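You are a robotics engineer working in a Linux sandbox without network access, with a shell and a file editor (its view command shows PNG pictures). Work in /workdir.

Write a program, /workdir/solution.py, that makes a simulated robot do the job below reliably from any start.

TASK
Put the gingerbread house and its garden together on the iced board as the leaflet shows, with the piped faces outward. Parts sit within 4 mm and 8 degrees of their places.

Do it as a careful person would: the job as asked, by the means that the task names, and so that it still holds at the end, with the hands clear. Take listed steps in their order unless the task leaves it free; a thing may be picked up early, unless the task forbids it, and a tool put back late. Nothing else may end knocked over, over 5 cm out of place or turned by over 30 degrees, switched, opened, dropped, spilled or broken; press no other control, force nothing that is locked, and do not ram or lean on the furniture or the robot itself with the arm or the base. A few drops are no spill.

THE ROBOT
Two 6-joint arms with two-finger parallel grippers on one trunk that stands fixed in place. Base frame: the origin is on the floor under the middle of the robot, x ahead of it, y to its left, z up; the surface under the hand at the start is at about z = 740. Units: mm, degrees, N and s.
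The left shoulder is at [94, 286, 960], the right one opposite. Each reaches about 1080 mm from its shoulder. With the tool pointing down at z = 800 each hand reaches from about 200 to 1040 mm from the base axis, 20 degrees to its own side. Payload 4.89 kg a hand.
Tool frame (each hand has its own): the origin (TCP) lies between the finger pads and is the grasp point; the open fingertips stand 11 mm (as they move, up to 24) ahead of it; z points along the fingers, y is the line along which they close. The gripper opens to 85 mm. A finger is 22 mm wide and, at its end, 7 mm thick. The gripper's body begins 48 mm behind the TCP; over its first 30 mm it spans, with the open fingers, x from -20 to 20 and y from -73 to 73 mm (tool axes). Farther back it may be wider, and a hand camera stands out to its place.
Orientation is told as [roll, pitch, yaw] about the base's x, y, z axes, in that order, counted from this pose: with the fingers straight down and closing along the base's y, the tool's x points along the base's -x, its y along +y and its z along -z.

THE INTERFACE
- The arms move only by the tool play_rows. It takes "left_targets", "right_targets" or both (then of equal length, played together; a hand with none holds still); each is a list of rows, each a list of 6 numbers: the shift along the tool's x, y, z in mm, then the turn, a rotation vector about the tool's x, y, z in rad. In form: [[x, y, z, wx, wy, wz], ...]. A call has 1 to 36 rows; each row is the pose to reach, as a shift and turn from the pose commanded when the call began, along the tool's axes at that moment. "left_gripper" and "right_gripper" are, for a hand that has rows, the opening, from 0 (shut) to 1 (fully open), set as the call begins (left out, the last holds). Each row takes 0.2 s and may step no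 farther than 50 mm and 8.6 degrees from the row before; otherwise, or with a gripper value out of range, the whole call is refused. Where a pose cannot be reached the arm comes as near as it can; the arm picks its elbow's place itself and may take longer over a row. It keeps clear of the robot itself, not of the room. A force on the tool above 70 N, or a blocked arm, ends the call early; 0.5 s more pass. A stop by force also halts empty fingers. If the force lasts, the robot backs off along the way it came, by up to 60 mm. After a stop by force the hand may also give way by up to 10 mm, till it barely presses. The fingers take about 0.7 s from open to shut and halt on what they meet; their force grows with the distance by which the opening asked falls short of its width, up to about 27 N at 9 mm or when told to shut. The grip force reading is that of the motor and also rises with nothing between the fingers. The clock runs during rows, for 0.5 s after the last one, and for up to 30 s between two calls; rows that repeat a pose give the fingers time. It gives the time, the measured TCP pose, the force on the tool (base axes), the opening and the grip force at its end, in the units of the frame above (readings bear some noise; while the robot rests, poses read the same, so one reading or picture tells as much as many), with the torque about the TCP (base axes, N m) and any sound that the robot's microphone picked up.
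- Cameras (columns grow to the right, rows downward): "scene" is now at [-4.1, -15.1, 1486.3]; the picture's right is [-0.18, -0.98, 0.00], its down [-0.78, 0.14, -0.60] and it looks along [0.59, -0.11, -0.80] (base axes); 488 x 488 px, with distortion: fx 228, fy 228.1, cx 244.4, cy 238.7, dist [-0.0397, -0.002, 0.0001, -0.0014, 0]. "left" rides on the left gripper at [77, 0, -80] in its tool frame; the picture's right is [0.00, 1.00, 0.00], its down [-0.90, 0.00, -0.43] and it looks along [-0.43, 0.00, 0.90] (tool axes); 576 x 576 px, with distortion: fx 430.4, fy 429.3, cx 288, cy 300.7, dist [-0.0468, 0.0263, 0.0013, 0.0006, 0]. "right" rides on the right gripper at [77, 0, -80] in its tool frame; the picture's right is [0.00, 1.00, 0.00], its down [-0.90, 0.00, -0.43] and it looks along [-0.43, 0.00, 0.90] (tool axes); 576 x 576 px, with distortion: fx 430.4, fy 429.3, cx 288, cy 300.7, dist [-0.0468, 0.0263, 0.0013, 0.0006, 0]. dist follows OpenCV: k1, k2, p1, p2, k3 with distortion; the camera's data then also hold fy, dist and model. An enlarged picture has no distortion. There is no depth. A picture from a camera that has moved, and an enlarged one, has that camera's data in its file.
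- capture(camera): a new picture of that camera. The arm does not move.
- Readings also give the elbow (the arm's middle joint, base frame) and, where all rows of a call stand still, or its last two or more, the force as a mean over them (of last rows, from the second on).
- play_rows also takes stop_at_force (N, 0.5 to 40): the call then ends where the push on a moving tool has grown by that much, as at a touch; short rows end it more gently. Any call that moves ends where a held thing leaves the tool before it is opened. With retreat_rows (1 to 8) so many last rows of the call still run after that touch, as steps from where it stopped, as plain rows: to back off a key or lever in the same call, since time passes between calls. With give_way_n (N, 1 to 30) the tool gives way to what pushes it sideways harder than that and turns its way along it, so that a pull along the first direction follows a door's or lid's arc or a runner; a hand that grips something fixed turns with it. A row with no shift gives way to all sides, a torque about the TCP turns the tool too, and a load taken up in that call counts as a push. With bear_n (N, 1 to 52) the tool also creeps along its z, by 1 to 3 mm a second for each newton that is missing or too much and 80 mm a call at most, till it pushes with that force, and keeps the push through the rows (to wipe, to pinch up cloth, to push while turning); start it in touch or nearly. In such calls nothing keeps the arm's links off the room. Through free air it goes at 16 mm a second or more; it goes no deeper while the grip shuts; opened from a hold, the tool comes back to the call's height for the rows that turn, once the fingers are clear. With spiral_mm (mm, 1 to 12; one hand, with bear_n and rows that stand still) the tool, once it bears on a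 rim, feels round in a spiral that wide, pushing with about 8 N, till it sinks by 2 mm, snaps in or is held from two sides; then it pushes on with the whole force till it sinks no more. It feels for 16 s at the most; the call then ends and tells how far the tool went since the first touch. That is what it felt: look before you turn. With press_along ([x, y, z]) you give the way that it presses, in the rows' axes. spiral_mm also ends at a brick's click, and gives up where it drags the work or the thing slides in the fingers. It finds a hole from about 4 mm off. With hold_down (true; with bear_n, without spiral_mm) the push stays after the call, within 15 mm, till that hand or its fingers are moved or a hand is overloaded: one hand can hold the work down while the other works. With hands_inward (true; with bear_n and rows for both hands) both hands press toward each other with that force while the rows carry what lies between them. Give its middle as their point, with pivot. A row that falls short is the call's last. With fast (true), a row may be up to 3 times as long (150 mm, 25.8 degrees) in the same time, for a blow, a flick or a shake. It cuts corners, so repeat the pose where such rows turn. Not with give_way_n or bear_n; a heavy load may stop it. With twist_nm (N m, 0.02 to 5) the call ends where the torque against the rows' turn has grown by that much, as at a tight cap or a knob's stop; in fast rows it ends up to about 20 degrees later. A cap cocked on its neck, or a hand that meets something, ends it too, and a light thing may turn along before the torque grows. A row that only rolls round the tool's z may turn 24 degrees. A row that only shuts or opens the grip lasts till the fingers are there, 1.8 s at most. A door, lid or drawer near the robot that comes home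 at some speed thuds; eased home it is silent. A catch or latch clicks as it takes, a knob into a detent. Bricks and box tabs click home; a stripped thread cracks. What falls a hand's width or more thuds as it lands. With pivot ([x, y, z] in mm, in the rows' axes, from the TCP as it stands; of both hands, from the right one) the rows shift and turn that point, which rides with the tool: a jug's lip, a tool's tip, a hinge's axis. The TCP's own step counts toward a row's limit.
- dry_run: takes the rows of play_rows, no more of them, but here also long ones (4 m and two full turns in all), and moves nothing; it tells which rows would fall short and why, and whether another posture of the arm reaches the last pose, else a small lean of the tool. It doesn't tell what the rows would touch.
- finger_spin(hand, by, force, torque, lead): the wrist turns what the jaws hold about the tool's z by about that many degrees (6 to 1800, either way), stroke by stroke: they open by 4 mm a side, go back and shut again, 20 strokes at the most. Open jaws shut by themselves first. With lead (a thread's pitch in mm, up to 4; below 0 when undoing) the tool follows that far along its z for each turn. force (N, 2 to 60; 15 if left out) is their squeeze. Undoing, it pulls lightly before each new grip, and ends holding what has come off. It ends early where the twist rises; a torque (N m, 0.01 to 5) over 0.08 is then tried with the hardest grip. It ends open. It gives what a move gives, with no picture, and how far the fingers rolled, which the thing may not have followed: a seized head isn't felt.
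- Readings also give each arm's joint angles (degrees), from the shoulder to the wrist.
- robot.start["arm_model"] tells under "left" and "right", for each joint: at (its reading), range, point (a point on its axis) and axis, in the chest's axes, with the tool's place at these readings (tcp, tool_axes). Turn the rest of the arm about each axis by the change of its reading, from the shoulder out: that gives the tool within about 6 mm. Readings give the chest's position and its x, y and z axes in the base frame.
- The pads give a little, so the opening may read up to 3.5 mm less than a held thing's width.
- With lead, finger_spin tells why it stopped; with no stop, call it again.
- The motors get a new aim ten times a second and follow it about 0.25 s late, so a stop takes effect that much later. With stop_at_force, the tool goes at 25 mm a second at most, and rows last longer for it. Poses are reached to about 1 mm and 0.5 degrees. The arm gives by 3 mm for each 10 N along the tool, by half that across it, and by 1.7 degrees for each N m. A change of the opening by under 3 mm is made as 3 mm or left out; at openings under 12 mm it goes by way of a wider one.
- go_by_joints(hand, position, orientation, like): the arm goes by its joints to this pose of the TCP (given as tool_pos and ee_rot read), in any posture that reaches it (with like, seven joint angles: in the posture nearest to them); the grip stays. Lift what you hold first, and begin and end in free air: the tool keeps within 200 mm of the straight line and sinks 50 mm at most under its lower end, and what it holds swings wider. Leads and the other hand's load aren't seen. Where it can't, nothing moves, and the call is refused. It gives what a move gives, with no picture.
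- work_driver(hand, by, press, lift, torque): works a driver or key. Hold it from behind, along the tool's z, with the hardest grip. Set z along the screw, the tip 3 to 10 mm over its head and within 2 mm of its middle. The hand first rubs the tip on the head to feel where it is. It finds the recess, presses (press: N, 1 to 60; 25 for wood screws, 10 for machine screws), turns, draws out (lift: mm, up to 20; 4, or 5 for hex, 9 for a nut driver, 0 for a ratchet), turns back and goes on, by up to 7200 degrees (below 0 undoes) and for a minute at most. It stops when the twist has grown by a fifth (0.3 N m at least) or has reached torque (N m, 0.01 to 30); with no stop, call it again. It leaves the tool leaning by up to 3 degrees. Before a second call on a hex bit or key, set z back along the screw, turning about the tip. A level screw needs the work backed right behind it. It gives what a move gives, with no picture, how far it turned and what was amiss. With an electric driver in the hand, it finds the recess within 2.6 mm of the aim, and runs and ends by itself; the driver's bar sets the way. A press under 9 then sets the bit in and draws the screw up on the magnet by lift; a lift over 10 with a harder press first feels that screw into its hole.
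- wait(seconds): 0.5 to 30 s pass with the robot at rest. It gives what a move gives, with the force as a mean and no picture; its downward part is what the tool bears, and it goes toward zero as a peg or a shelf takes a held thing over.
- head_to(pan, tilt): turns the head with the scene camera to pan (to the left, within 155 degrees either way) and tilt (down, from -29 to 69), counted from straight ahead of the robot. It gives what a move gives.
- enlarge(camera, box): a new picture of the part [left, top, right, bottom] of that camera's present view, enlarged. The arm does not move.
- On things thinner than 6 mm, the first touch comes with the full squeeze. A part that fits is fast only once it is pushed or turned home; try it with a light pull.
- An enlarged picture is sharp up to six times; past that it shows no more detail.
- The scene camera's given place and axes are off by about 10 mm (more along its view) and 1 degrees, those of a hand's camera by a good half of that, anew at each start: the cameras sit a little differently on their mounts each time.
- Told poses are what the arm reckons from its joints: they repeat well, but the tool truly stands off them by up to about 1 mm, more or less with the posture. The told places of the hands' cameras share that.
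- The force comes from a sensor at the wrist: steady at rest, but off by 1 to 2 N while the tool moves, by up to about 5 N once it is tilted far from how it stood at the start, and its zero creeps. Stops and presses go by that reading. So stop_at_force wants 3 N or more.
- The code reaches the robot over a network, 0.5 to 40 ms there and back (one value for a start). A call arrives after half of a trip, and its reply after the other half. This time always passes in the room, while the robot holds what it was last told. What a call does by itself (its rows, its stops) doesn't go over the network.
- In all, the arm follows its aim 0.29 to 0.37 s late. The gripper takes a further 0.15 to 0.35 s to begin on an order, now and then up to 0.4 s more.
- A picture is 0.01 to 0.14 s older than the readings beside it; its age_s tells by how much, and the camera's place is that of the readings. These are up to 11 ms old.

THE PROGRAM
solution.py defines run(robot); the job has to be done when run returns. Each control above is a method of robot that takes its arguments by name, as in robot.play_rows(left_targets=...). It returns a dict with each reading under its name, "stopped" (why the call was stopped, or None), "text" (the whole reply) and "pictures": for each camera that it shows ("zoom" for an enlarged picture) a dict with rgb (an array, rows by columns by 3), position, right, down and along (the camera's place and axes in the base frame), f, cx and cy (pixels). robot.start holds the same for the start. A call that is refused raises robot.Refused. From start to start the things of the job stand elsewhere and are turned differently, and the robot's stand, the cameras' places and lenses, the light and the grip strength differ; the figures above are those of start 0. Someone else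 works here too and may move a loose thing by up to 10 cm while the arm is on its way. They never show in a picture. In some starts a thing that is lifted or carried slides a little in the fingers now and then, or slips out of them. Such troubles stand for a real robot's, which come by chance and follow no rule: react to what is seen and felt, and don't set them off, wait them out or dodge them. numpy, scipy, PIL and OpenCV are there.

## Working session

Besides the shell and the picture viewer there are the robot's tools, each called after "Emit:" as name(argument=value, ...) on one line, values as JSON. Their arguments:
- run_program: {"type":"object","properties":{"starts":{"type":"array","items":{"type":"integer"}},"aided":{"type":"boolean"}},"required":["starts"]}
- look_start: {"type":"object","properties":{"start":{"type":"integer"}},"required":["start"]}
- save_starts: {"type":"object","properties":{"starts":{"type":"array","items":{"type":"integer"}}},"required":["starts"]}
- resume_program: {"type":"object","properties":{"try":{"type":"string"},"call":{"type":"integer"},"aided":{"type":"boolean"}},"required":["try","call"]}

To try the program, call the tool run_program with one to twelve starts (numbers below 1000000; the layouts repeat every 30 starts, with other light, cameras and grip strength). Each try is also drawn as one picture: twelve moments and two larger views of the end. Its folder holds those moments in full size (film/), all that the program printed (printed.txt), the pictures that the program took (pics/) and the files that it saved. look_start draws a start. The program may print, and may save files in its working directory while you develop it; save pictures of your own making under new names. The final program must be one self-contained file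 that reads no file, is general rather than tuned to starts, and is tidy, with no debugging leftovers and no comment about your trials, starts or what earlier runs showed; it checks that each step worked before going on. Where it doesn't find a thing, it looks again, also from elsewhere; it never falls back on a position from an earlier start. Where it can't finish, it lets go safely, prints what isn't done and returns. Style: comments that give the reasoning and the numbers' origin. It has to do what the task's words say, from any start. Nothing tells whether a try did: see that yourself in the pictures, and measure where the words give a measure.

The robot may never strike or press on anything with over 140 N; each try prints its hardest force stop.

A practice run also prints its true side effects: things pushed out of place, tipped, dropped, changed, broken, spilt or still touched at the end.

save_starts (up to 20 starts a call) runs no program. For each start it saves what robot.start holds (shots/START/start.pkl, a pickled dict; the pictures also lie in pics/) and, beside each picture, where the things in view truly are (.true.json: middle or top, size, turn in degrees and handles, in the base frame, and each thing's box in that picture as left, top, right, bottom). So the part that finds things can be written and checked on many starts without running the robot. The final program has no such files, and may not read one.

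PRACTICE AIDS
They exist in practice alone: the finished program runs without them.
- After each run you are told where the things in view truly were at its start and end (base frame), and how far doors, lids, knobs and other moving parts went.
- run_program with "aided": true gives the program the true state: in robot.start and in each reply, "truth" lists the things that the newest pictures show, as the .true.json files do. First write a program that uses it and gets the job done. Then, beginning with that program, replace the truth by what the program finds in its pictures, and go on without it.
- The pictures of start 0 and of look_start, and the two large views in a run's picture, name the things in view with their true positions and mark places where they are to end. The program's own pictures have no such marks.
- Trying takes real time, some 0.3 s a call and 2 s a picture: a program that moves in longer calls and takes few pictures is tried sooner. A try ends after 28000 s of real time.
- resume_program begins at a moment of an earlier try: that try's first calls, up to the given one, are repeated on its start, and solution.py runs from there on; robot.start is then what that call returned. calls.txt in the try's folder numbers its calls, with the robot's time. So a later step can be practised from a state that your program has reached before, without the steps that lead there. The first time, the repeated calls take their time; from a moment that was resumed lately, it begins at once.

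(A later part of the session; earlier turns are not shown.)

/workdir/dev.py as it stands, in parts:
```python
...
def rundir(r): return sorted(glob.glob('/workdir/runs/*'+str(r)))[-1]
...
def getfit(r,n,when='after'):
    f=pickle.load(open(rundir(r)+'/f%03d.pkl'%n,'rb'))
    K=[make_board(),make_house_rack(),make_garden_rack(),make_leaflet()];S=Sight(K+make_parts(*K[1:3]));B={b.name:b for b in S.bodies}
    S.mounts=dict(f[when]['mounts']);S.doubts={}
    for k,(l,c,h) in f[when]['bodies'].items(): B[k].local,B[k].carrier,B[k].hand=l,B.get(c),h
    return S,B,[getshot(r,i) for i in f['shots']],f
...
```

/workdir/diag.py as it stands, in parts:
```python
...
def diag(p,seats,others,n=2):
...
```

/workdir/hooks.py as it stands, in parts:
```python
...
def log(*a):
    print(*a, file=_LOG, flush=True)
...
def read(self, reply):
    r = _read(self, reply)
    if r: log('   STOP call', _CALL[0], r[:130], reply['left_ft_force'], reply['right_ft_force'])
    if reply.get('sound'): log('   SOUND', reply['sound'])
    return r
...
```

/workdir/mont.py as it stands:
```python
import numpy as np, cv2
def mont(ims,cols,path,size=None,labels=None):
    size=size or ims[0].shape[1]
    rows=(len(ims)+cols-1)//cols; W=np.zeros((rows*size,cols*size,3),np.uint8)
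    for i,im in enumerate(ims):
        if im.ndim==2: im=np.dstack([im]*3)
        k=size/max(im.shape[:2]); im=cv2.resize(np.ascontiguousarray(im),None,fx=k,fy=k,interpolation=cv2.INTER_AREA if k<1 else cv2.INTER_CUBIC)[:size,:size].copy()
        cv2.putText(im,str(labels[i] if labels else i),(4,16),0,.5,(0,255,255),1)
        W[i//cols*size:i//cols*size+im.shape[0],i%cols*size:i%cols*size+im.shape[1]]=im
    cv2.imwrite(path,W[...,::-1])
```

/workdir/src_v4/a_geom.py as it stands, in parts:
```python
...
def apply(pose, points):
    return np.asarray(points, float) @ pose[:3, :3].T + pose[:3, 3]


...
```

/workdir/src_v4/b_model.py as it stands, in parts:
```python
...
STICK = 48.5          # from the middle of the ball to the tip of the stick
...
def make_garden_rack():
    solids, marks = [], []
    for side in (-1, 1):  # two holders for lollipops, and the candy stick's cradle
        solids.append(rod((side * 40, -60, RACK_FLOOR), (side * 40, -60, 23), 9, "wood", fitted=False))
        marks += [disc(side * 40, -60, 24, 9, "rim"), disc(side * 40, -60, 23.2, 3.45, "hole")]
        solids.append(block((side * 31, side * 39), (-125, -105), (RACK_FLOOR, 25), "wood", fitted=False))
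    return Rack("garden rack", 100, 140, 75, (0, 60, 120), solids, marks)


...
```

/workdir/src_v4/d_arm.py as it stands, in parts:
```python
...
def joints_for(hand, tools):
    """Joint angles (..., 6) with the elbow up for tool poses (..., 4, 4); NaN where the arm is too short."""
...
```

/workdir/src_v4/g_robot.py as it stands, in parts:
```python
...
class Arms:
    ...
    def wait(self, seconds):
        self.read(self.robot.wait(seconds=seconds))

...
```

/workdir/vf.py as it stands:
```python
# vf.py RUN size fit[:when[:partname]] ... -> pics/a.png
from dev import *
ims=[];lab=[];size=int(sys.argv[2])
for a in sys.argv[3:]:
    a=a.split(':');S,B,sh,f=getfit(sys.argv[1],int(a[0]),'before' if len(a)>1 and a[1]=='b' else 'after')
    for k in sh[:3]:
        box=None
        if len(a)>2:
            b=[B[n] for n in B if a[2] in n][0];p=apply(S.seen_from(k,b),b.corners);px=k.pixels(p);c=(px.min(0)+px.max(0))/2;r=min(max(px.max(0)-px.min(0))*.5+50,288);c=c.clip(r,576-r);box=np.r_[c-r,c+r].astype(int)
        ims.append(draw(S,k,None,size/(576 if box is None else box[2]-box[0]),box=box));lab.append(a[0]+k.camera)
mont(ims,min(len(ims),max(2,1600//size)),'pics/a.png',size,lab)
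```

View /workdir/pics/a.png

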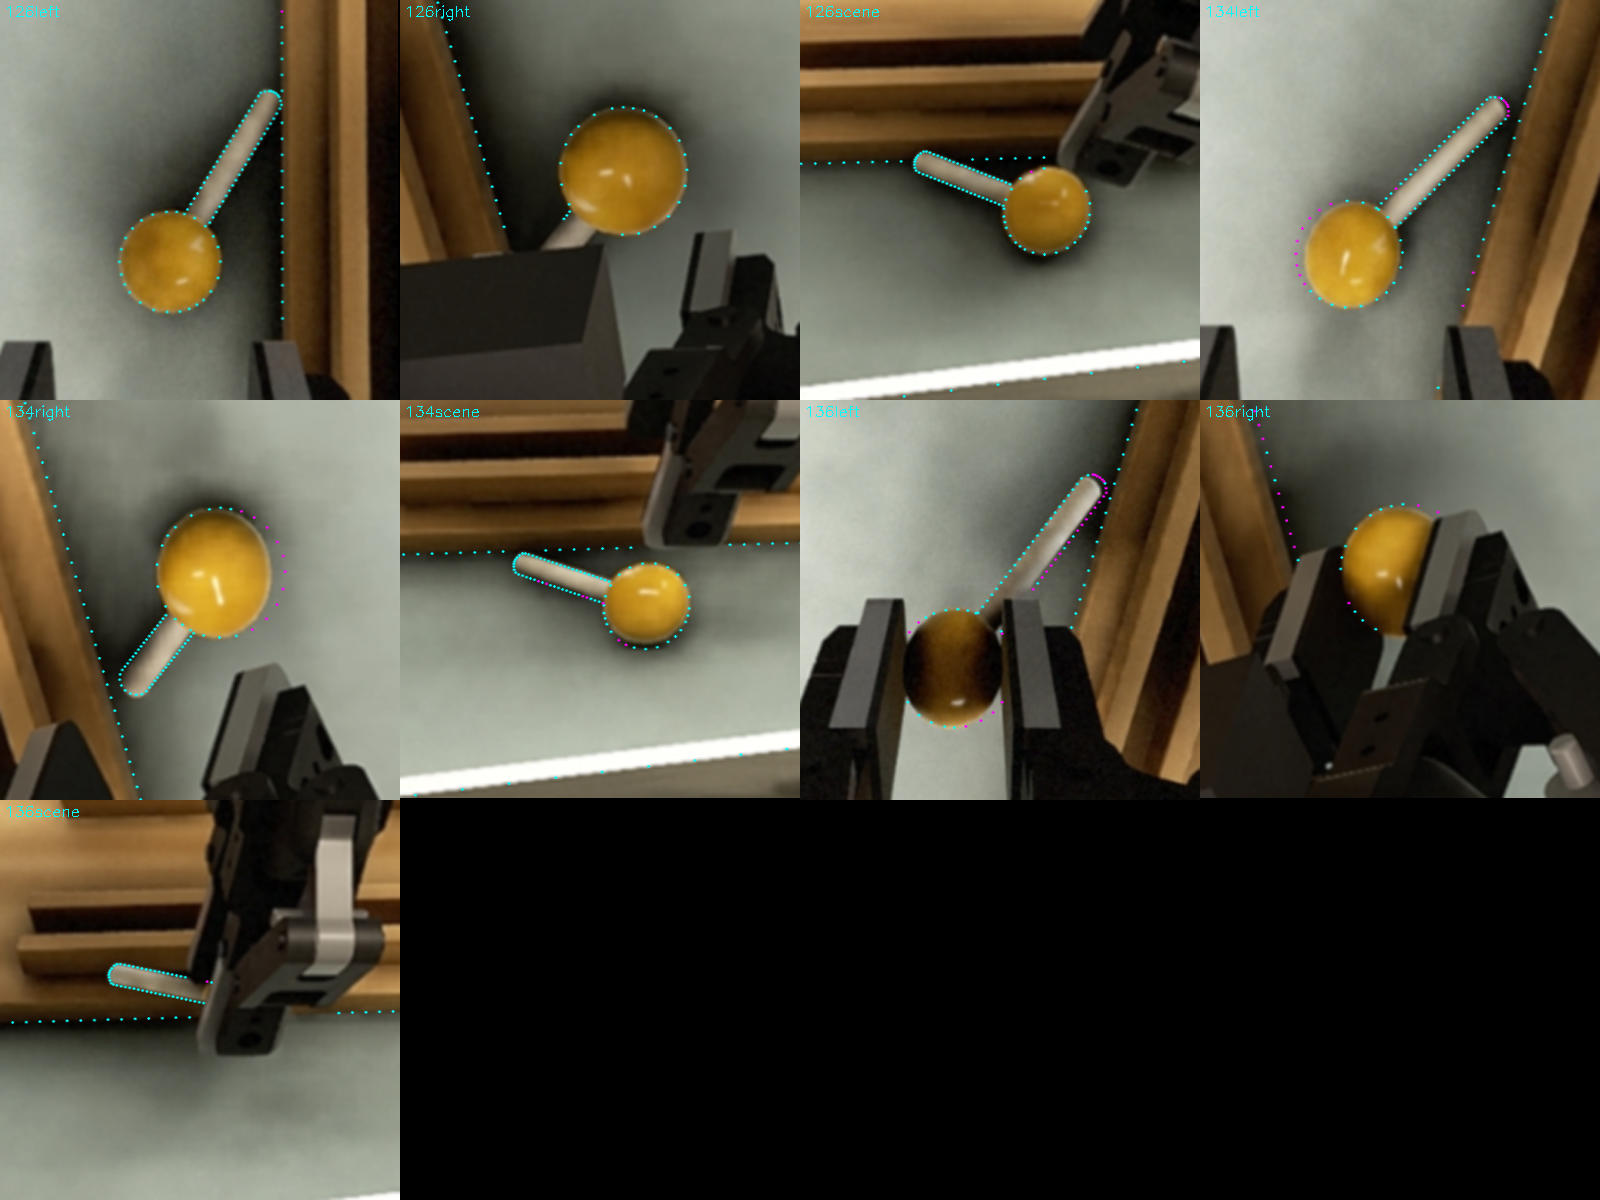

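```bash
cd /workdir && cp solution.py sol_033.py && cat > solution.py <<'E'
def run(robot):
    z = [0.0]*6
    def j(o):
        r = robot.play_rows(left_targets=[z]*3, left_gripper=o/85)
        print(o, r['t'], r['left_gripper_width'], r['left_grip_force'], r['left_ft_force'], (r['stopped'] or '')[:60])
    print(robot.start['left_gripper_width'], robot.start['left_ft_force'], robot.start['left_tool_pos'])
    robot.capture(camera='left')
    j(20.4)
    robot.capture(camera='left')
E
```

```text
(no output)
```

Emit:
resume_program(try="033_start3", call=646)

```text
start 3: the program ran to its end; ended at 911 s after 3 calls; force stops 0; side effects: ginger yellow broken; ginger yellow is still touched; picture: runs/034_start3/film.png
truly, at the start (base frame, mm): iced cake board middle [743.0, -91.0, 755.0], turned 93.0 degrees; gingerbread wall middle [865.0, -356.0, 785.0], turned 91.0 degrees; door gable middle [745.0, -359.0, 812.0], turned 91.0 degrees; gingerbread roof middle [688.0, 198.0, 797.0], turned 89.0 degrees; gingerbread wall middle [805.0, -357.0, 785.0], turned 91.0 degrees; window gable middle [685.0, -360.0, 812.0], turned 91.0 degrees; gingerbread roof middle [628.0, 200.0, 797.0], turned 89.0 degrees; tall tree biscuit middle [746.0, 127.0, 794.0], turned 89.0 degrees; short tree biscuit middle [750.0, 267.0, 780.0], turned 89.0 degrees; gingerbread fence middle [748.0, 197.0, 768.0], turned 89.0 degrees; red lollipop middle [751.0, 355.0, 748.0], turned -123.0 degrees; yellow lollipop middle [591.0, 212.0, 748.0], turned -27.0 degrees; candy stick middle [863.0, 194.0, 765.0], turned 89.0 degrees; leaflet middle [425.0, -20.0, 873.0], turned 95.0 degrees; biscuit rack middle [748.0, 197.0, 752.0], turned 89.0 degrees
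truly, at the end (base frame, mm): iced cake board middle [743.0, -91.0, 755.0], turned 93.0 degrees; gingerbread wall middle [710.0, -52.0, 791.0], turned -177.0 degrees; door gable middle [751.0, -91.0, 818.0], turned 93.0 degrees; gingerbread roof middle [711.0, -57.0, 849.0], turned -177.0 degrees; gingerbread wall middle [714.0, -132.0, 791.0], turned 3.0 degrees; window gable middle [672.0, -95.0, 818.0], turned -87.0 degrees; gingerbread roof middle [715.0, -129.0, 849.0], turned 3.0 degrees; tall tree biscuit middle [798.0, -186.0, 800.0], turned 94.0 degrees; short tree biscuit middle [786.0, 9.0, 786.0], turned 93.0 degrees; gingerbread fence middle [825.0, -87.0, 774.0], turned 93.0 degrees; red lollipop middle [823.0, -138.0, 786.0], turned -47.0 degrees; yellow lollipop middle [590.0, 212.0, 748.0], turned -28.0 degrees; candy stick middle [712.0, -93.0, 887.0], turned -177.0 degrees; biscuit rack middle [748.0, 197.0, 752.0], turned 89.0 degrees; leaflet middle [425.0, -20.0, 873.0], turned 95.0 degrees
31.7 [-0.1, 1.7, -0.9] [581.4, 192.0, 770.0]
20.4 911.2 21.1 0.1 [0.2, 2.1, -0.6] stopped in row 3 (left hand): the held thing left the tool;
```

```bash
cd /workdir && cat > solution.py <<'E'
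def run(robot):
    z = [0.0]*6
    def j(o):
        r = robot.play_rows(left_targets=[z]*3, left_gripper=o/85)
        print(o, r['t'], r['left_gripper_width'], r['left_grip_force'], r['left_ft_force'], (r['stopped'] or '')[:60])
        return r
    j(28); j(32)
    for i in range(6):
        r = j(20.4)
        if r['stopped']: break
        j(32)
E
```

```text
(no output)
```

Emit:
resume_program(try="033_start3", call=646)

```text
start 3: the program ran to its end; ended at 914 s after 3 calls; force stops 0; side effects: ginger yellow broken; ginger yellow is still touched; picture: runs/035_start3/film.png
truly, at the start (base frame, mm): iced cake board middle [743.0, -91.0, 755.0], turned 93.0 degrees; gingerbread wall middle [865.0, -356.0, 785.0], turned 91.0 degrees; door gable middle [745.0, -359.0, 812.0], turned 91.0 degrees; gingerbread roof middle [688.0, 198.0, 797.0], turned 89.0 degrees; gingerbread wall middle [805.0, -357.0, 785.0], turned 91.0 degrees; window gable middle [685.0, -360.0, 812.0], turned 91.0 degrees; gingerbread roof middle [628.0, 200.0, 797.0], turned 89.0 degrees; tall tree biscuit middle [746.0, 127.0, 794.0], turned 89.0 degrees; short tree biscuit middle [750.0, 267.0, 780.0], turned 89.0 degrees; gingerbread fence middle [748.0, 197.0, 768.0], turned 89.0 degrees; red lollipop middle [751.0, 355.0, 748.0], turned -123.0 degrees; yellow lollipop middle [591.0, 212.0, 748.0], turned -27.0 degrees; candy stick middle [863.0, 194.0, 765.0], turned 89.0 degrees; leaflet middle [425.0, -20.0, 873.0], turned 95.0 degrees; biscuit rack middle [748.0, 197.0, 752.0], turned 89.0 degrees
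truly, at the end (base frame, mm): iced cake board middle [743.0, -91.0, 755.0], turned 93.0 degrees; gingerbread wall middle [710.0, -52.0, 791.0], turned -177.0 degrees; door gable middle [751.0, -91.0, 818.0], turned 93.0 degrees; gingerbread roof middle [711.0, -57.0, 849.0], turned -177.0 degrees; gingerbread wall middle [714.0, -132.0, 791.0], turned 3.0 degrees; window gable middle [672.0, -95.0, 818.0], turned -87.0 degrees; gingerbread roof middle [715.0, -129.0, 849.0], turned 3.0 degrees; tall tree biscuit middle [798.0, -186.0, 800.0], turned 94.0 degrees; short tree biscuit middle [786.0, 9.0, 786.0], turned 93.0 degrees; gingerbread fence middle [825.0, -87.0, 774.0], turned 93.0 degrees; red lollipop middle [823.0, -138.0, 786.0], turned -47.0 degrees; yellow lollipop middle [590.0, 212.0, 748.0], turned -27.0 degrees; candy stick middle [712.0, -93.0, 887.0], turned -177.0 degrees; biscuit rack middle [748.0, 197.0, 752.0], turned 89.0 degrees; leaflet middle [425.0, -20.0, 873.0], turned 95.0 degrees
28 910.4 27.5 0.1 [0.2, 1.6, -1.0] 
32 912.0 31.7 0.0 [-0.1, 1.5, -0.6] 
20.4 914.1 20.8 0.5 [0.0, 1.9, -0.5] stopped in row 3 (left hand): the held thing left the tool;
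```

```bash
cd /workdir && cat > solution.py <<'E'
def run(robot):
    z = [0.0]*6
    def j(o, p=True):
        r = robot.play_rows(left_targets=[z]*3, left_gripper=o/85)
        if p: print(o, r['left_gripper_width'], r['left_grip_force'], r['left_ft_force'], (r['stopped'] or '')[30:60])
        return r
    for o in (26, 25, 24, 23, 22.5, 22, 21.5, 21, 20.4):
        r = j(o)
        if r['stopped']: break
        j(32, False)
E
```

```text
(no output)
```

Emit:
resume_program(try="033_start3", call=646)

```text
start 3: the program ran to its end; ended at 936 s after 17 calls; force stops 0; side effects: ginger yellow broken; ginger yellow is still touched; picture: runs/036_start3/film.png
truly, at the start (base frame, mm): iced cake board middle [743.0, -91.0, 755.0], turned 93.0 degrees; gingerbread wall middle [865.0, -356.0, 785.0], turned 91.0 degrees; door gable middle [745.0, -359.0, 812.0], turned 91.0 degrees; gingerbread roof middle [688.0, 198.0, 797.0], turned 89.0 degrees; gingerbread wall middle [805.0, -357.0, 785.0], turned 91.0 degrees; window gable middle [685.0, -360.0, 812.0], turned 91.0 degrees; gingerbread roof middle [628.0, 200.0, 797.0], turned 89.0 degrees; tall tree biscuit middle [746.0, 127.0, 794.0], turned 89.0 degrees; short tree biscuit middle [750.0, 267.0, 780.0], turned 89.0 degrees; gingerbread fence middle [748.0, 197.0, 768.0], turned 89.0 degrees; red lollipop middle [751.0, 355.0, 748.0], turned -123.0 degrees; yellow lollipop middle [591.0, 212.0, 748.0], turned -27.0 degrees; candy stick middle [863.0, 194.0, 765.0], turned 89.0 degrees; leaflet middle [425.0, -20.0, 873.0], turned 95.0 degrees; biscuit rack middle [748.0, 197.0, 752.0], turned 89.0 degrees
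truly, at the end (base frame, mm): iced cake board middle [743.0, -91.0, 755.0], turned 93.0 degrees; gingerbread wall middle [710.0, -52.0, 791.0], turned -177.0 degrees; door gable middle [751.0, -91.0, 818.0], turned 93.0 degrees; gingerbread roof middle [711.0, -57.0, 849.0], turned -177.0 degrees; gingerbread wall middle [714.0, -132.0, 791.0], turned 3.0 degrees; window gable middle [672.0, -95.0, 818.0], turned -87.0 degrees; gingerbread roof middle [715.0, -129.0, 849.0], turned 3.0 degrees; tall tree biscuit middle [798.0, -186.0, 800.0], turned 94.0 degrees; short tree biscuit middle [786.0, 9.0, 786.0], turned 93.0 degrees; gingerbread fence middle [825.0, -87.0, 774.0], turned 93.0 degrees; red lollipop middle [823.0, -138.0, 786.0], turned -47.0 degrees; yellow lollipop middle [590.0, 212.0, 748.0], turned -27.0 degrees; candy stick middle [712.0, -93.0, 887.0], turned -177.0 degrees; biscuit rack middle [748.0, 197.0, 752.0], turned 89.0 degrees; leaflet middle [425.0, -20.0, 873.0], turned 95.0 degrees
26 25.6 0.1 [0.0, 1.5, -0.8] 
25 25.0 0.0 [0.0, 1.7, -0.8] 
24 23.7 0.1 [-0.3, 1.8, -0.7] 
23 22.7 0.0 [-0.2, 1.6, -0.8] 
22.5 22.7 0.1 [-0.2, 1.6, -0.8] 
22 22.4 0.6 [-0.3, 1.9, -0.7] 
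21.5 22.4 0.7 [-0.1, 1.8, -0.8] 
21 22.1 1.8 [0.0, 1.7, -0.4] 
20.4 29.4 0.0 [-0.4, 1.9, -0.4] the held thing left the tool;
```

```bash
cd /workdir && cat > solution.py <<'E'
def run(robot):
    z = [0.0]*6
    def j(o, p=True):
        t = j.t
        r = robot.play_rows(left_targets=[z]*3, left_gripper=o/85); j.t = r['t']
        if p: print(o, '%.1f' % (j.t - t), r['left_gripper_width'], r['left_grip_force'], (r['stopped'] or '')[30:60], end=' | ')
        return r
    j.t = robot.start['t']
    for a, o in [(25, 21)]*3 + [(25, 20.4)]*5 + [(25, 19.7)]*3 + [(32, 21)]*4 + [(32, 20.4)]*4:
        j(a, False); print(a, end='>')
        r = j(o)
        if r['stopped']: break
    for i in range(3):
        r = robot.wait(seconds=0.5); print(r['left_gripper_width'], r['left_grip_force'])
E
```

```text
(no output)
```

Emit:
resume_program(try="033_start3", call=646)

```text
start 3: the program ran to its end; ended at 918 s after 7 calls; force stops 0; side effects: ginger yellow broken; ginger yellow is still touched; picture: runs/037_start3/film.png
truly, at the start (base frame, mm): iced cake board middle [743.0, -91.0, 755.0], turned 93.0 degrees; gingerbread wall middle [865.0, -356.0, 785.0], turned 91.0 degrees; door gable middle [745.0, -359.0, 812.0], turned 91.0 degrees; gingerbread roof middle [688.0, 198.0, 797.0], turned 89.0 degrees; gingerbread wall middle [805.0, -357.0, 785.0], turned 91.0 degrees; window gable middle [685.0, -360.0, 812.0], turned 91.0 degrees; gingerbread roof middle [628.0, 200.0, 797.0], turned 89.0 degrees; tall tree biscuit middle [746.0, 127.0, 794.0], turned 89.0 degrees; short tree biscuit middle [750.0, 267.0, 780.0], turned 89.0 degrees; gingerbread fence middle [748.0, 197.0, 768.0], turned 89.0 degrees; red lollipop middle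 [751.0, 355.0, 748.0], turned -123.0 degrees; yellow lollipop middle [591.0, 212.0, 748.0], turned -27.0 degrees; candy stick middle [863.0, 194.0, 765.0], turned 89.0 degrees; leaflet middle [425.0, -20.0, 873.0], turned 95.0 degrees; biscuit rack middle [748.0, 197.0, 752.0], turned 89.0 degrees
truly, at the end (base frame, mm): iced cake board middle [743.0, -91.0, 755.0], turned 93.0 degrees; gingerbread wall middle [710.0, -52.0, 791.0], turned -177.0 degrees; door gable middle [751.0, -91.0, 818.0], turned 93.0 degrees; gingerbread roof middle [711.0, -57.0, 849.0], turned -177.0 degrees; gingerbread wall middle [714.0, -132.0, 791.0], turned 3.0 degrees; window gable middle [672.0, -95.0, 818.0], turned -87.0 degrees; gingerbread roof middle [715.0, -129.0, 849.0], turned 3.0 degrees; tall tree biscuit middle [798.0, -186.0, 800.0], turned 94.0 degrees; short tree biscuit middle [786.0, 9.0, 786.0], turned 93.0 degrees; gingerbread fence middle [825.0, -87.0, 774.0], turned 93.0 degrees; red lollipop middle [823.0, -138.0, 786.0], turned -47.0 degrees; yellow lollipop middle [590.0, 212.0, 748.0], turned -27.0 degrees; candy stick middle [712.0, -93.0, 887.0], turned -177.0 degrees; biscuit rack middle [748.0, 197.0, 752.0], turned 89.0 degrees; leaflet middle [425.0, -20.0, 873.0], turned 95.0 degrees
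25>21 1.2 22.1 2.5  | 25>21 1.9 20.8 2.8 the held thing left the tool;  | 20.8 0.8
20.8 0.5
20.8 0.7
```

```bash
cd /workdir && cat > solution.py <<'E'
def run(robot):
    z = [0.0]*6
    def j(o, p=True):
        t = j.t
        r = robot.play_rows(left_targets=[z]*3, left_gripper=o/85); j.t = r['t']
        if p: print('%.1fs %.1f/%.1f' % (j.t - t, r['left_gripper_width'], r['left_grip_force']), (r['stopped'] or '')[34:38], end='| ')
        return r
    j.t = robot.start['t']
    for o in (22.2, 21.9, 21.6, 21.3, 21):
        print('\nask', o, end=': ')
        for i in range(12):
            j(30, False)
            r = j(o)
            if r['stopped'] and o < 21.7 or r['left_gripper_width'] > 24:
                for i in range(3):
                    r = robot.wait(seconds=0.5); print(r['left_gripper_width'], r['left_grip_force'], end=' ')
                robot.capture(camera='left')
                return
E
```

```text
(no output)
```

Emit:
resume_program(try="033_start3", call=646)

```text
start 3: the program ran to its end; ended at 1082 s after 112 calls; force stops 0; side effects: none; picture: runs/038_start3/film.png
truly, at the start (base frame, mm): iced cake board middle [743.0, -91.0, 755.0], turned 93.0 degrees; gingerbread wall middle [865.0, -356.0, 785.0], turned 91.0 degrees; door gable middle [745.0, -359.0, 812.0], turned 91.0 degrees; gingerbread roof middle [688.0, 198.0, 797.0], turned 89.0 degrees; gingerbread wall middle [805.0, -357.0, 785.0], turned 91.0 degrees; window gable middle [685.0, -360.0, 812.0], turned 91.0 degrees; gingerbread roof middle [628.0, 200.0, 797.0], turned 89.0 degrees; tall tree biscuit middle [746.0, 127.0, 794.0], turned 89.0 degrees; short tree biscuit middle [750.0, 267.0, 780.0], turned 89.0 degrees;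 gingerbread fence middle [748.0, 197.0, 768.0], turned 89.0 degrees; red lollipop middle [751.0, 355.0, 748.0], turned -123.0 degrees; yellow lollipop middle [591.0, 212.0, 748.0], turned -27.0 degrees; candy stick middle [863.0, 194.0, 765.0], turned 89.0 degrees; leaflet middle [425.0, -20.0, 873.0], turned 95.0 degrees; biscuit rack middle [748.0, 197.0, 752.0], turned 89.0 degrees
truly, at the end (base frame, mm): iced cake board middle [743.0, -91.0, 755.0], turned 93.0 degrees; gingerbread wall middle [710.0, -52.0, 791.0], turned -177.0 degrees; door gable middle [751.0, -91.0, 818.0], turned 93.0 degrees; gingerbread roof middle [711.0, -57.0, 849.0], turned -177.0 degrees; gingerbread wall middle [714.0, -132.0, 791.0], turned 3.0 degrees; window gable middle [672.0, -95.0, 818.0], turned -87.0 degrees; gingerbread roof middle [715.0, -129.0, 849.0], turned 3.0 degrees; tall tree biscuit middle [798.0, -186.0, 800.0], turned 94.0 degrees; short tree biscuit middle [786.0, 9.0, 786.0], turned 93.0 degrees; gingerbread fence middle [825.0, -87.0, 774.0], turned 93.0 degrees; red lollipop middle [823.0, -138.0, 786.0], turned -47.0 degrees; yellow lollipop middle [591.0, 212.0, 748.0], turned -28.0 degrees; candy stick middle [712.0, -93.0, 887.0], turned -177.0 degrees; biscuit rack middle [748.0, 197.0, 752.0], turned 89.0 degrees; leaflet middle [425.0, -20.0, 873.0], turned 95.0 degrees

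ask 22.2: 1.6s 22.7/0.0 | 1.4s 22.7/0.0 | 1.4s 22.7/0.0 | 1.6s 22.7/0.1 | 1.6s 22.7/0.0 | 1.3s 22.7/0.1 | 1.4s 22.7/0.0 | 1.6s 22.7/0.0 | 1.6s 22.7/0.0 | 1.6s 22.7/0.0 | 1.6s 22.7/0.0 | 1.6s 22.7/0.1 | 
ask 21.9: 1.4s 22.4/0.7 | 1.5s 22.4/0.3 | 1.6s 22.4/0.8 | 1.6s 22.4/0.3 | 1.6s 22.4/0.2 | 1.6s 22.4/0.1 | 1.4s 22.4/0.0 | 1.4s 22.4/0.2 | 1.6s 22.4/0.0 | 1.6s 22.4/0.0 | 1.5s 22.4/0.0 | 1.6s 22.4/0.2 | 
ask 21.6: 1.4s 22.1/1.3 | 1.6s 22.4/0.4 | 1.6s 22.4/0.1 | 1.6s 22.1/1.7 | 1.6s 22.4/1.2 | 1.6s 22.4/0.1 | 1.6s 22.1/1.4 | 1.6s 22.1/0.8 | 1.6s 22.4/0.7 | 1.6s 22.1/2.0 | 1.6s 22.1/1.4 | 1.8s 22.4/0.1 | 
ask 21.3: 1.6s 22.1/2.2 | 1.6s 22.1/1.4 | 1.6s 22.1/1.8 | 1.6s 22.1/0.9 | 1.6s 22.1/2.7 | 1.6s 22.1/1.1 | 1.6s 22.1/2.3 | 1.6s 22.1/1.6 | 1.8s 22.1/2.8 | 1.6s 22.1/1.2 | 1.6s 22.1/2.0 | 1.6s 22.1/0.9 | 
ask 21: 1.6s 22.1/2.6 | 1.6s 22.1/2.5 | 1.6s 22.1/1.8 | 1.6s 22.1/1.9 | 1.6s 22.1/2.9 | 1.9s 21.1/0.0 held| 21.8 0.0 21.8 0.0 21.8 0.1
```

```bash
cd /workdir && cat > solution.py <<'E'
import numpy as np
from scipy.spatial.transform import Rotation
def run(robot):
    z = [0.0]*6
    R = Rotation.from_euler('xyz', robot.start['left_ee_rot'], degrees=True).as_matrix() @ np.diag([-1., 1, -1])
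    def j(o, p=True):
        t = j.t
        r = robot.play_rows(left_targets=[z]*3, left_gripper=o/85); j.t = r['t']
        if p: print('%.1fs %.1f/%.1f' % (j.t - t, r['left_gripper_width'], r['left_grip_force']), r['left_ft_force'][2], (r['stopped'] or '')[34:38], end='| ')
        return r
    j.t = robot.start['t']
    for up in (2, -1, -1):
        r = robot.play_rows(left_targets=[[*(R.T @ [0, 0, up]), 0, 0, 0]]*2)
        print('\nat', r['left_tool_pos'], end=': ')
        for i in range(10):
            j(32, False)
            r = j(20.4)
            if r['stopped'] or r['left_gripper_width'] > 24:
                for i in range(3):
                    r = robot.wait(seconds=0.5); print(r['left_gripper_width'], r['left_grip_force'], end=' ')
                return
        j(32, False)
E
```

```text
(no output)
```

Emit:
resume_program(try="033_start3", call=646)

```text
start 3: the program ran to its end; ended at 917 s after 6 calls; force stops 0; side effects: ginger yellow is still touched; picture: runs/039_start3/film.png
truly, at the start (base frame, mm): iced cake board middle [743.0, -91.0, 755.0], turned 93.0 degrees; gingerbread wall middle [865.0, -356.0, 785.0], turned 91.0 degrees; door gable middle [745.0, -359.0, 812.0], turned 91.0 degrees; gingerbread roof middle [688.0, 198.0, 797.0], turned 89.0 degrees; gingerbread wall middle [805.0, -357.0, 785.0], turned 91.0 degrees; window gable middle [685.0, -360.0, 812.0], turned 91.0 degrees; gingerbread roof middle [628.0, 200.0, 797.0], turned 89.0 degrees; tall tree biscuit middle [746.0, 127.0, 794.0], turned 89.0 degrees; short tree biscuit middle [750.0, 267.0, 780.0], turned 89.0 degrees; gingerbread fence middle [748.0, 197.0, 768.0], turned 89.0 degrees; red lollipop middle [751.0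, 355.0, 748.0], turned -123.0 degrees; yellow lollipop middle [591.0, 212.0, 748.0], turned -27.0 degrees; candy stick middle [863.0, 194.0, 765.0], turned 89.0 degrees; leaflet middle [425.0, -20.0, 873.0], turned 95.0 degrees; biscuit rack middle [748.0, 197.0, 752.0], turned 89.0 degrees
truly, at the end (base frame, mm): iced cake board middle [743.0, -91.0, 755.0], turned 93.0 degrees; gingerbread wall middle [710.0, -52.0, 791.0], turned -177.0 degrees; door gable middle [751.0, -91.0, 818.0], turned 93.0 degrees; gingerbread roof middle [711.0, -57.0, 849.0], turned -177.0 degrees; gingerbread wall middle [714.0, -132.0, 791.0], turned 3.0 degrees; window gable middle [672.0, -95.0, 818.0], turned -87.0 degrees; gingerbread roof middle [715.0, -129.0, 849.0], turned 3.0 degrees; tall tree biscuit middle [798.0, -186.0, 800.0], turned 94.0 degrees; short tree biscuit middle [786.0, 9.0, 786.0], turned 93.0 degrees; gingerbread fence middle [825.0, -87.0, 774.0], turned 93.0 degrees; red lollipop middle [823.0, -138.0, 786.0], turned -47.0 degrees; yellow lollipop middle [590.0, 212.0, 748.0], turned -27.0 degrees; candy stick middle [712.0, -93.0, 887.0], turned -177.0 degrees; biscuit rack middle [748.0, 197.0, 752.0], turned 89.0 degrees; leaflet middle [425.0, -20.0, 873.0], turned 95.0 degrees

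at [580.3, 191.8, 771.7]: 2.1s 21.8/3.8 -0.3 held| 21.8 3.6 21.8 3.7 21.8 3.8
```

```bash
cd /workdir && cat > solution.py <<'E'
import numpy as np
from scipy.spatial.transform import Rotation
def run(robot):
    z = [0.0]*6
    R = Rotation.from_euler('xyz', robot.start['left_ee_rot'], degrees=True).as_matrix() @ np.diag([-1., 1, -1])
    def j(o, p=True):
        t = j.t
        r = robot.play_rows(left_targets=[z]*3, left_gripper=o/85); j.t = r['t']
        if p: print('%.1f/%.1f' % (r['left_gripper_width'], r['left_grip_force']), (r['stopped'] or '')[34:38], end='| ')
        return r
    def mv(*vs):
        r = robot.play_rows(left_targets=[[*(R.T @ v), 0, 0, 0] for v in vs]); print(r['left_tool_pos'], r['left_grip_force'], r['stopped'])
    j.t = robot.start['t']
    j(21.4)
    mv([0,0,4],[0,0,8],[-8,0,8],[-16,0,8],[-16,0,4],[-16,0,1],[-16,0,0.5],[-16,0,0.5])
    for i in range(25):
        j(32, False)
        r = j(20.4)
        if r['stopped'] or r['left_gripper_width'] > 24:
            for i in range(2):
                r = robot.wait(seconds=0.5); print(r['left_gripper_width'], r['left_grip_force'], end=' ')
            if r['left_grip_force'] < 1.5: return
E
```

```text
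(no output)
```

Emit:
resume_program(try="033_start3", call=646)

```text
start 3: the program ran to its end; ended at 993 s after 52 calls; force stops 0; side effects: ginger yellow is still touched; picture: runs/040_start3/film.png
truly, at the start (base frame, mm): iced cake board middle [743.0, -91.0, 755.0], turned 93.0 degrees; gingerbread wall middle [865.0, -356.0, 785.0], turned 91.0 degrees; door gable middle [745.0, -359.0, 812.0], turned 91.0 degrees; gingerbread roof middle [688.0, 198.0, 797.0], turned 89.0 degrees; gingerbread wall middle [805.0, -357.0, 785.0], turned 91.0 degrees; window gable middle [685.0, -360.0, 812.0], turned 91.0 degrees; gingerbread roof middle [628.0, 200.0, 797.0], turned 89.0 degrees; tall tree biscuit middle [746.0, 127.0, 794.0], turned 89.0 degrees; short tree biscuit middle [750.0, 267.0, 780.0], turned 89.0 degrees; gingerbread fence middle [748.0, 197.0, 768.0], turned 89.0 degrees; red lollipop middle [751.0, 355.0, 748.0], turned -123.0 degrees; yellow lollipop middle [591.0, 212.0, 748.0], turned -27.0 degrees; candy stick middle [863.0, 194.0, 765.0], turned 89.0 degrees; leaflet middle [425.0, -20.0, 873.0], turned 95.0 degrees; biscuit rack middle [748.0, 197.0, 752.0], turned 89.0 degrees
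truly, at the end (base frame, mm): iced cake board middle [743.0, -91.0, 755.0], turned 93.0 degrees; gingerbread wall middle [710.0, -52.0, 791.0], turned -177.0 degrees; door gable middle [751.0, -91.0, 818.0], turned 93.0 degrees; gingerbread roof middle [711.0, -57.0, 849.0], turned -177.0 degrees; gingerbread wall middle [714.0, -132.0, 791.0], turned 3.0 degrees; window gable middle [672.0, -95.0, 818.0], turned -87.0 degrees; gingerbread roof middle [715.0, -129.0, 849.0], turned 3.0 degrees; tall tree biscuit middle [798.0, -186.0, 800.0], turned 94.0 degrees; short tree biscuit middle [786.0, 9.0, 786.0], turned 93.0 degrees; gingerbread fence middle [825.0, -87.0, 774.0], turned 93.0 degrees; red lollipop middle [823.0, -138.0, 786.0], turned -47.0 degrees; yellow lollipop middle [574.0, 212.0, 748.0], turned -28.0 degrees; candy stick middle [712.0, -93.0, 887.0], turned -177.0 degrees; biscuit rack middle [748.0, 197.0, 752.0], turned 89.0 degrees; leaflet middle [425.0, -20.0, 873.0], turned 95.0 degrees
22.1/0.6 | [564.9, 191.5, 770.4] 0.6 None
21.8/4.6 | 22.1/3.8 | 22.1/3.5 | 22.1/3.7 | 22.1/3.9 | 22.1/3.8 | 22.1/3.5 | 22.1/3.5 | 22.1/3.3 | 22.1/3.7 | 22.1/4.0 | 22.1/3.4 | 22.1/3.4 | 22.1/3.4 | 22.1/3.9 | 22.1/4.3 | 22.1/3.4 | 22.1/3.3 | 22.1/3.5 | 22.1/3.8 | 22.1/3.5 | 22.1/3.5 | 22.1/3.4 | 22.1/3.7 | 22.1/3.6 |
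```

```bash
cd /workdir; python3 vf.py 033_start3 400 86:a:red 88:a:red 96:a:red 104:a:red 2>&1 | tail -3; for s in 9 11 12 16 17 2 3 4 5 19 21; do echo -n "$s: "; awk '/^put call.*lollipop/{printf "%s %s %s:",$4,$7,$9; f=1} /^(check|plan)/{if(f)printf " | "; f=0} f&&/STOP/{printf "t"} f&&/fit.*lollipop/{printf "."} /^lay call/{printf "lay | "}' runs/033_start$s/log.txt | tr -d "',)"; echo; done
```

```text
9: red last 18/51:... | lay | yellow last 40/42:... | 
11: red spare 46/61:... | red last 29/29:... | lay | yellow last 37/43:... | 
12: red last 20/54:... | yellow spare 49/59:..t..t..t... | yellow last 36/36:... | 
16: red spare 29/51:... | red last 12/12:... | lay | yellow last 37/43:... | 
17: lay | red last 55/29:... | lay | yellow last 46/42:... | 
2: lay | red last 22/58:... | yellow last 21/61:... | 
3: red spare 22/57:t.. | red spare 44/57:..t..t..t..t..t. | red spare 29/29:... | red last 11/12:... | yellow last 21/65:..t.t | 
4: red last 21/57:... | yellow last 21/57: | lay | yellow last 29/50:... | 
5: red last 38/63:... | yellow last 29/54:... | 
19: red last 22/58:... | lay | yellow last 30/51:... | 
21: lay | red last 55/29:... | yellow last 39/34:... | 
```

View /workdir/pics/a.png

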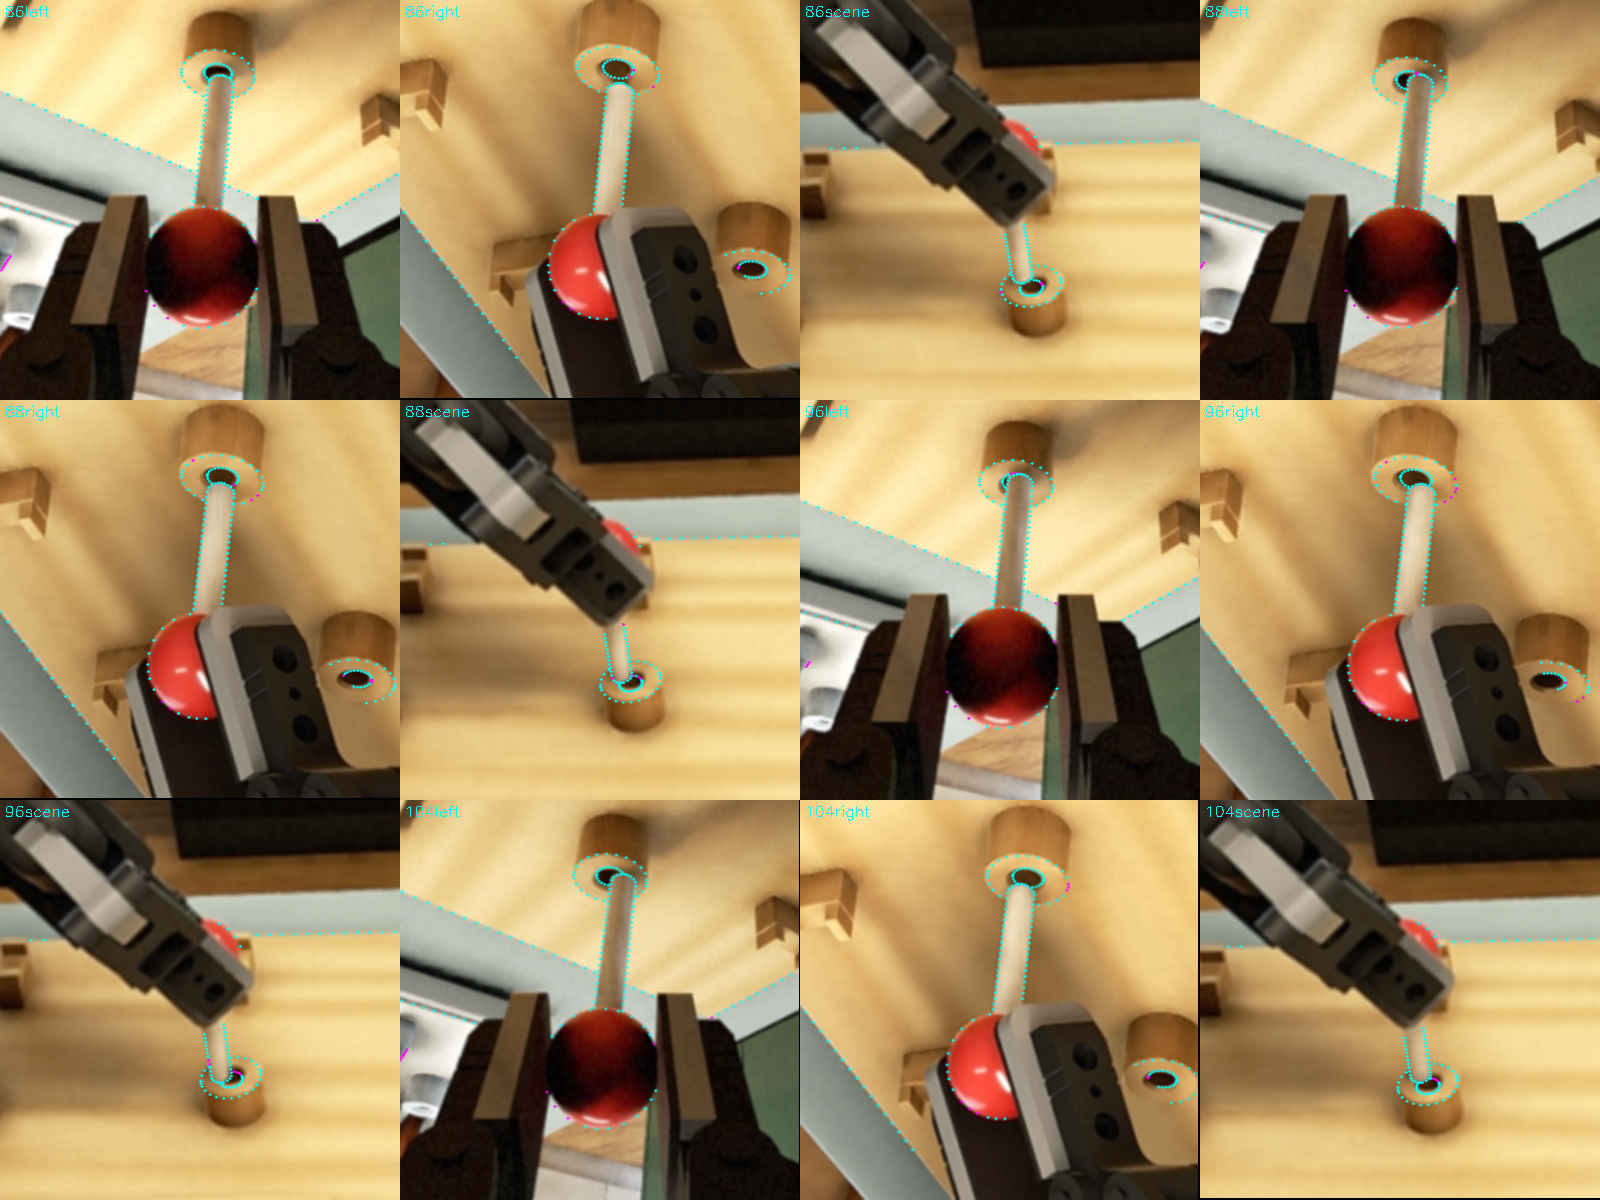

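```bash
cd /workdir && cat > t.py <<'E'
from dev import *
def go(r,ns,name):
  for n in ns:
    out=[]
    for w,k in(('before',n-1),('after',n-1),('after',n)):
        S,B,sh,f=getfit(r,k,w);p=B[name];T=sh[0].tools[p.hand]
        tip=apply(T@p.pose,(0,0,-STICK));rk=B['garden rack'].pose
        h=min([apply(rk,(x,-60,24)) for x in(-40,40)],key=lambda h:np.linalg.norm(h-tip));out.append((tip-h).round(1))
    print(n,*out,'tool',T[:3,3].round(1),'joints',joints_for(p.hand,T).round(1))
go('033_start3',range(84,106,2),'red lollipop')
import re
L=open(rundir('033_start12')+'/log.txt').read();i=L.index("yellow lollipop ('left', 'spare'") if "yellow lollipop ('left', 'spare'" in L else L.index("yellow lollipop ('right', 'spare'")
L=L[L.index('put call',i):];L=L[:L.index('check call')]
go('033_start12',[int(x) for x in re.findall(r'fit (\d+) \S+ \S+ \S+ yellow',L)],'yellow lollipop')
E
python3 t.py
```

```text
84 [ 0.9  3.7 20.7] [ 1.4  2.2 21. ] [ 1.   3.5 22.1] tool [802.2 169.5 847.6] joints [  1.4  42.4  84.  139.   65.9 -53.2]
86 [0.3 2.  2.8] [0.1 2.2 2.9] [0.1 2.1 2.8] tool [802.1 168.5 828.7] joints [  1.3  44.1  84.2 140.4  65.4 -53.2]
88 [ 1.6  2.6 -0.8] [ 1.6  2.3 -0.4] [ 1.5  2.6 -0.2] tool [803.6 169.  825.2] joints [  1.3  44.5  83.9 140.5  65.4 -53.2]
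90 [0.6 2.5 2.9] [0.4 2.6 3.1] [0.3 2.7 3.3] tool [803.2 168.9 828.7] joints [  1.3  44.2  83.6 139.5  65.5 -53.2]
92 [ 1.6  3.5 -0.2] [ 1.7  3.5 -0.1] [ 1.5  3.6 -0.1] tool [803.4 169.8 825.4] joints [  1.2  44.4  84.4 141.4  65.4 -53.3]
94 [1.  4.5 2.8] [1.1 4.2 3. ] [1.  4.2 3.1] tool [803.5 170.1 828.5] joints [  1.3  44.2  83.9 140.1  65.9 -53.3]
96 [-0.6  2.4 -0.3] [-0.4  2.7 -0.1] [-0.4  2.6 -0.1] tool [801.3 169.1 825.2] joints [  1.2  44.2  84.9 141.8  65.3 -53.2]
98 [0.2 2.6 2.6] [-0.3  2.6  2.8] [-0.5  2.8  3. ] tool [801.8 169.  828.1] joints [  1.2  44.   84.8 141.5  65.3 -53.3]
100 [ 1.4  1.1 -0.7] [ 1.3  1.3 -0.5] [1.8 2.2 0.1] tool [803.7 167.9 824.6] joints [  1.1  44.6  84.4 141.7  64.7 -53.2]
102 [1.7 2.3 3.3] [2.  2.1 3.4] [2.  2.2 3.5] tool [803.6 167.9 828. ] joints [  1.1  44.3  84.4 141.4  64.8 -53.2]
104 [ 2.8  2.1 -0.3] [ 2.7  2.  -0. ] [ 2.5  2.2 -0. ] tool [804.8 168.8 824.3] joints [  0.8  44.8  84.2 141.3  63.8 -53.2]
78 [-0.1  3.3 20.9] [-0.3  2.  21.1] [-0.3  1.9 21. ] tool [808.1 294.7 841.1] joints [-14.   61.9  46.7  64.   45.9 166. ]
80 [-0.8  2.1  3.2] [-0.9  2.4  3.3] [-0.8  2.4  3.2] tool [808.2 295.4 823.2] joints [-14.1  63.5  46.4  64.3  45.7 165.6]
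82 [-0.3  2.4 -1.2] [-0.4  1.9 -1.1] [ 0.4  3.2 -1.2] tool [808.6 295.3 819. ] joints [-14.   64.   46.   64.4  45.9 165.2]
84 [0.5 3.2 3.8] [0.7 3.9 3.9] [0.  3.4 4.1] tool [808.7 295.3 824.1] joints [-14.   63.7  45.9  64.   45.9 165.3]
86 [-0.8  4.  -1. ] [-0.9  3.2 -1. ] [-0.7  3.8 -0.8] tool [807.8 296.3 818.9] joints [-14.2  63.9  46.4  64.3  45.6 164.7]
88 [-0.8  3.6  3.3] [-0.7  4.2  3.6] [-1.   3.9  3.7] tool [807.7 296.1 823.1] joints [-14.2  63.6  46.3  64.   45.6 164.7]
90 [-1.9  2.4 -1. ] [-2.1  2.1 -1. ] [-2.1  2.9 -0.8] tool [806.8 295.1 818.4] joints [-14.2  64.   46.5  64.   45.3 164.2]
92 [-2.2  2.9  3.5] [-2.1  3.4  3.6] [-2.9  2.7  3.5] tool [806.7 295.2 822.7] joints [-14.2  63.7  46.5  63.7  45.3 164.2]
94 [-0.   0.8 -6.2] [-0.4  0.2 -6.2] [ 0.4  0.2 -6.5] tool [808.8 293.5 813.2] joints [-14.1  64.4  46.5  64.8  45.  163.7]
```

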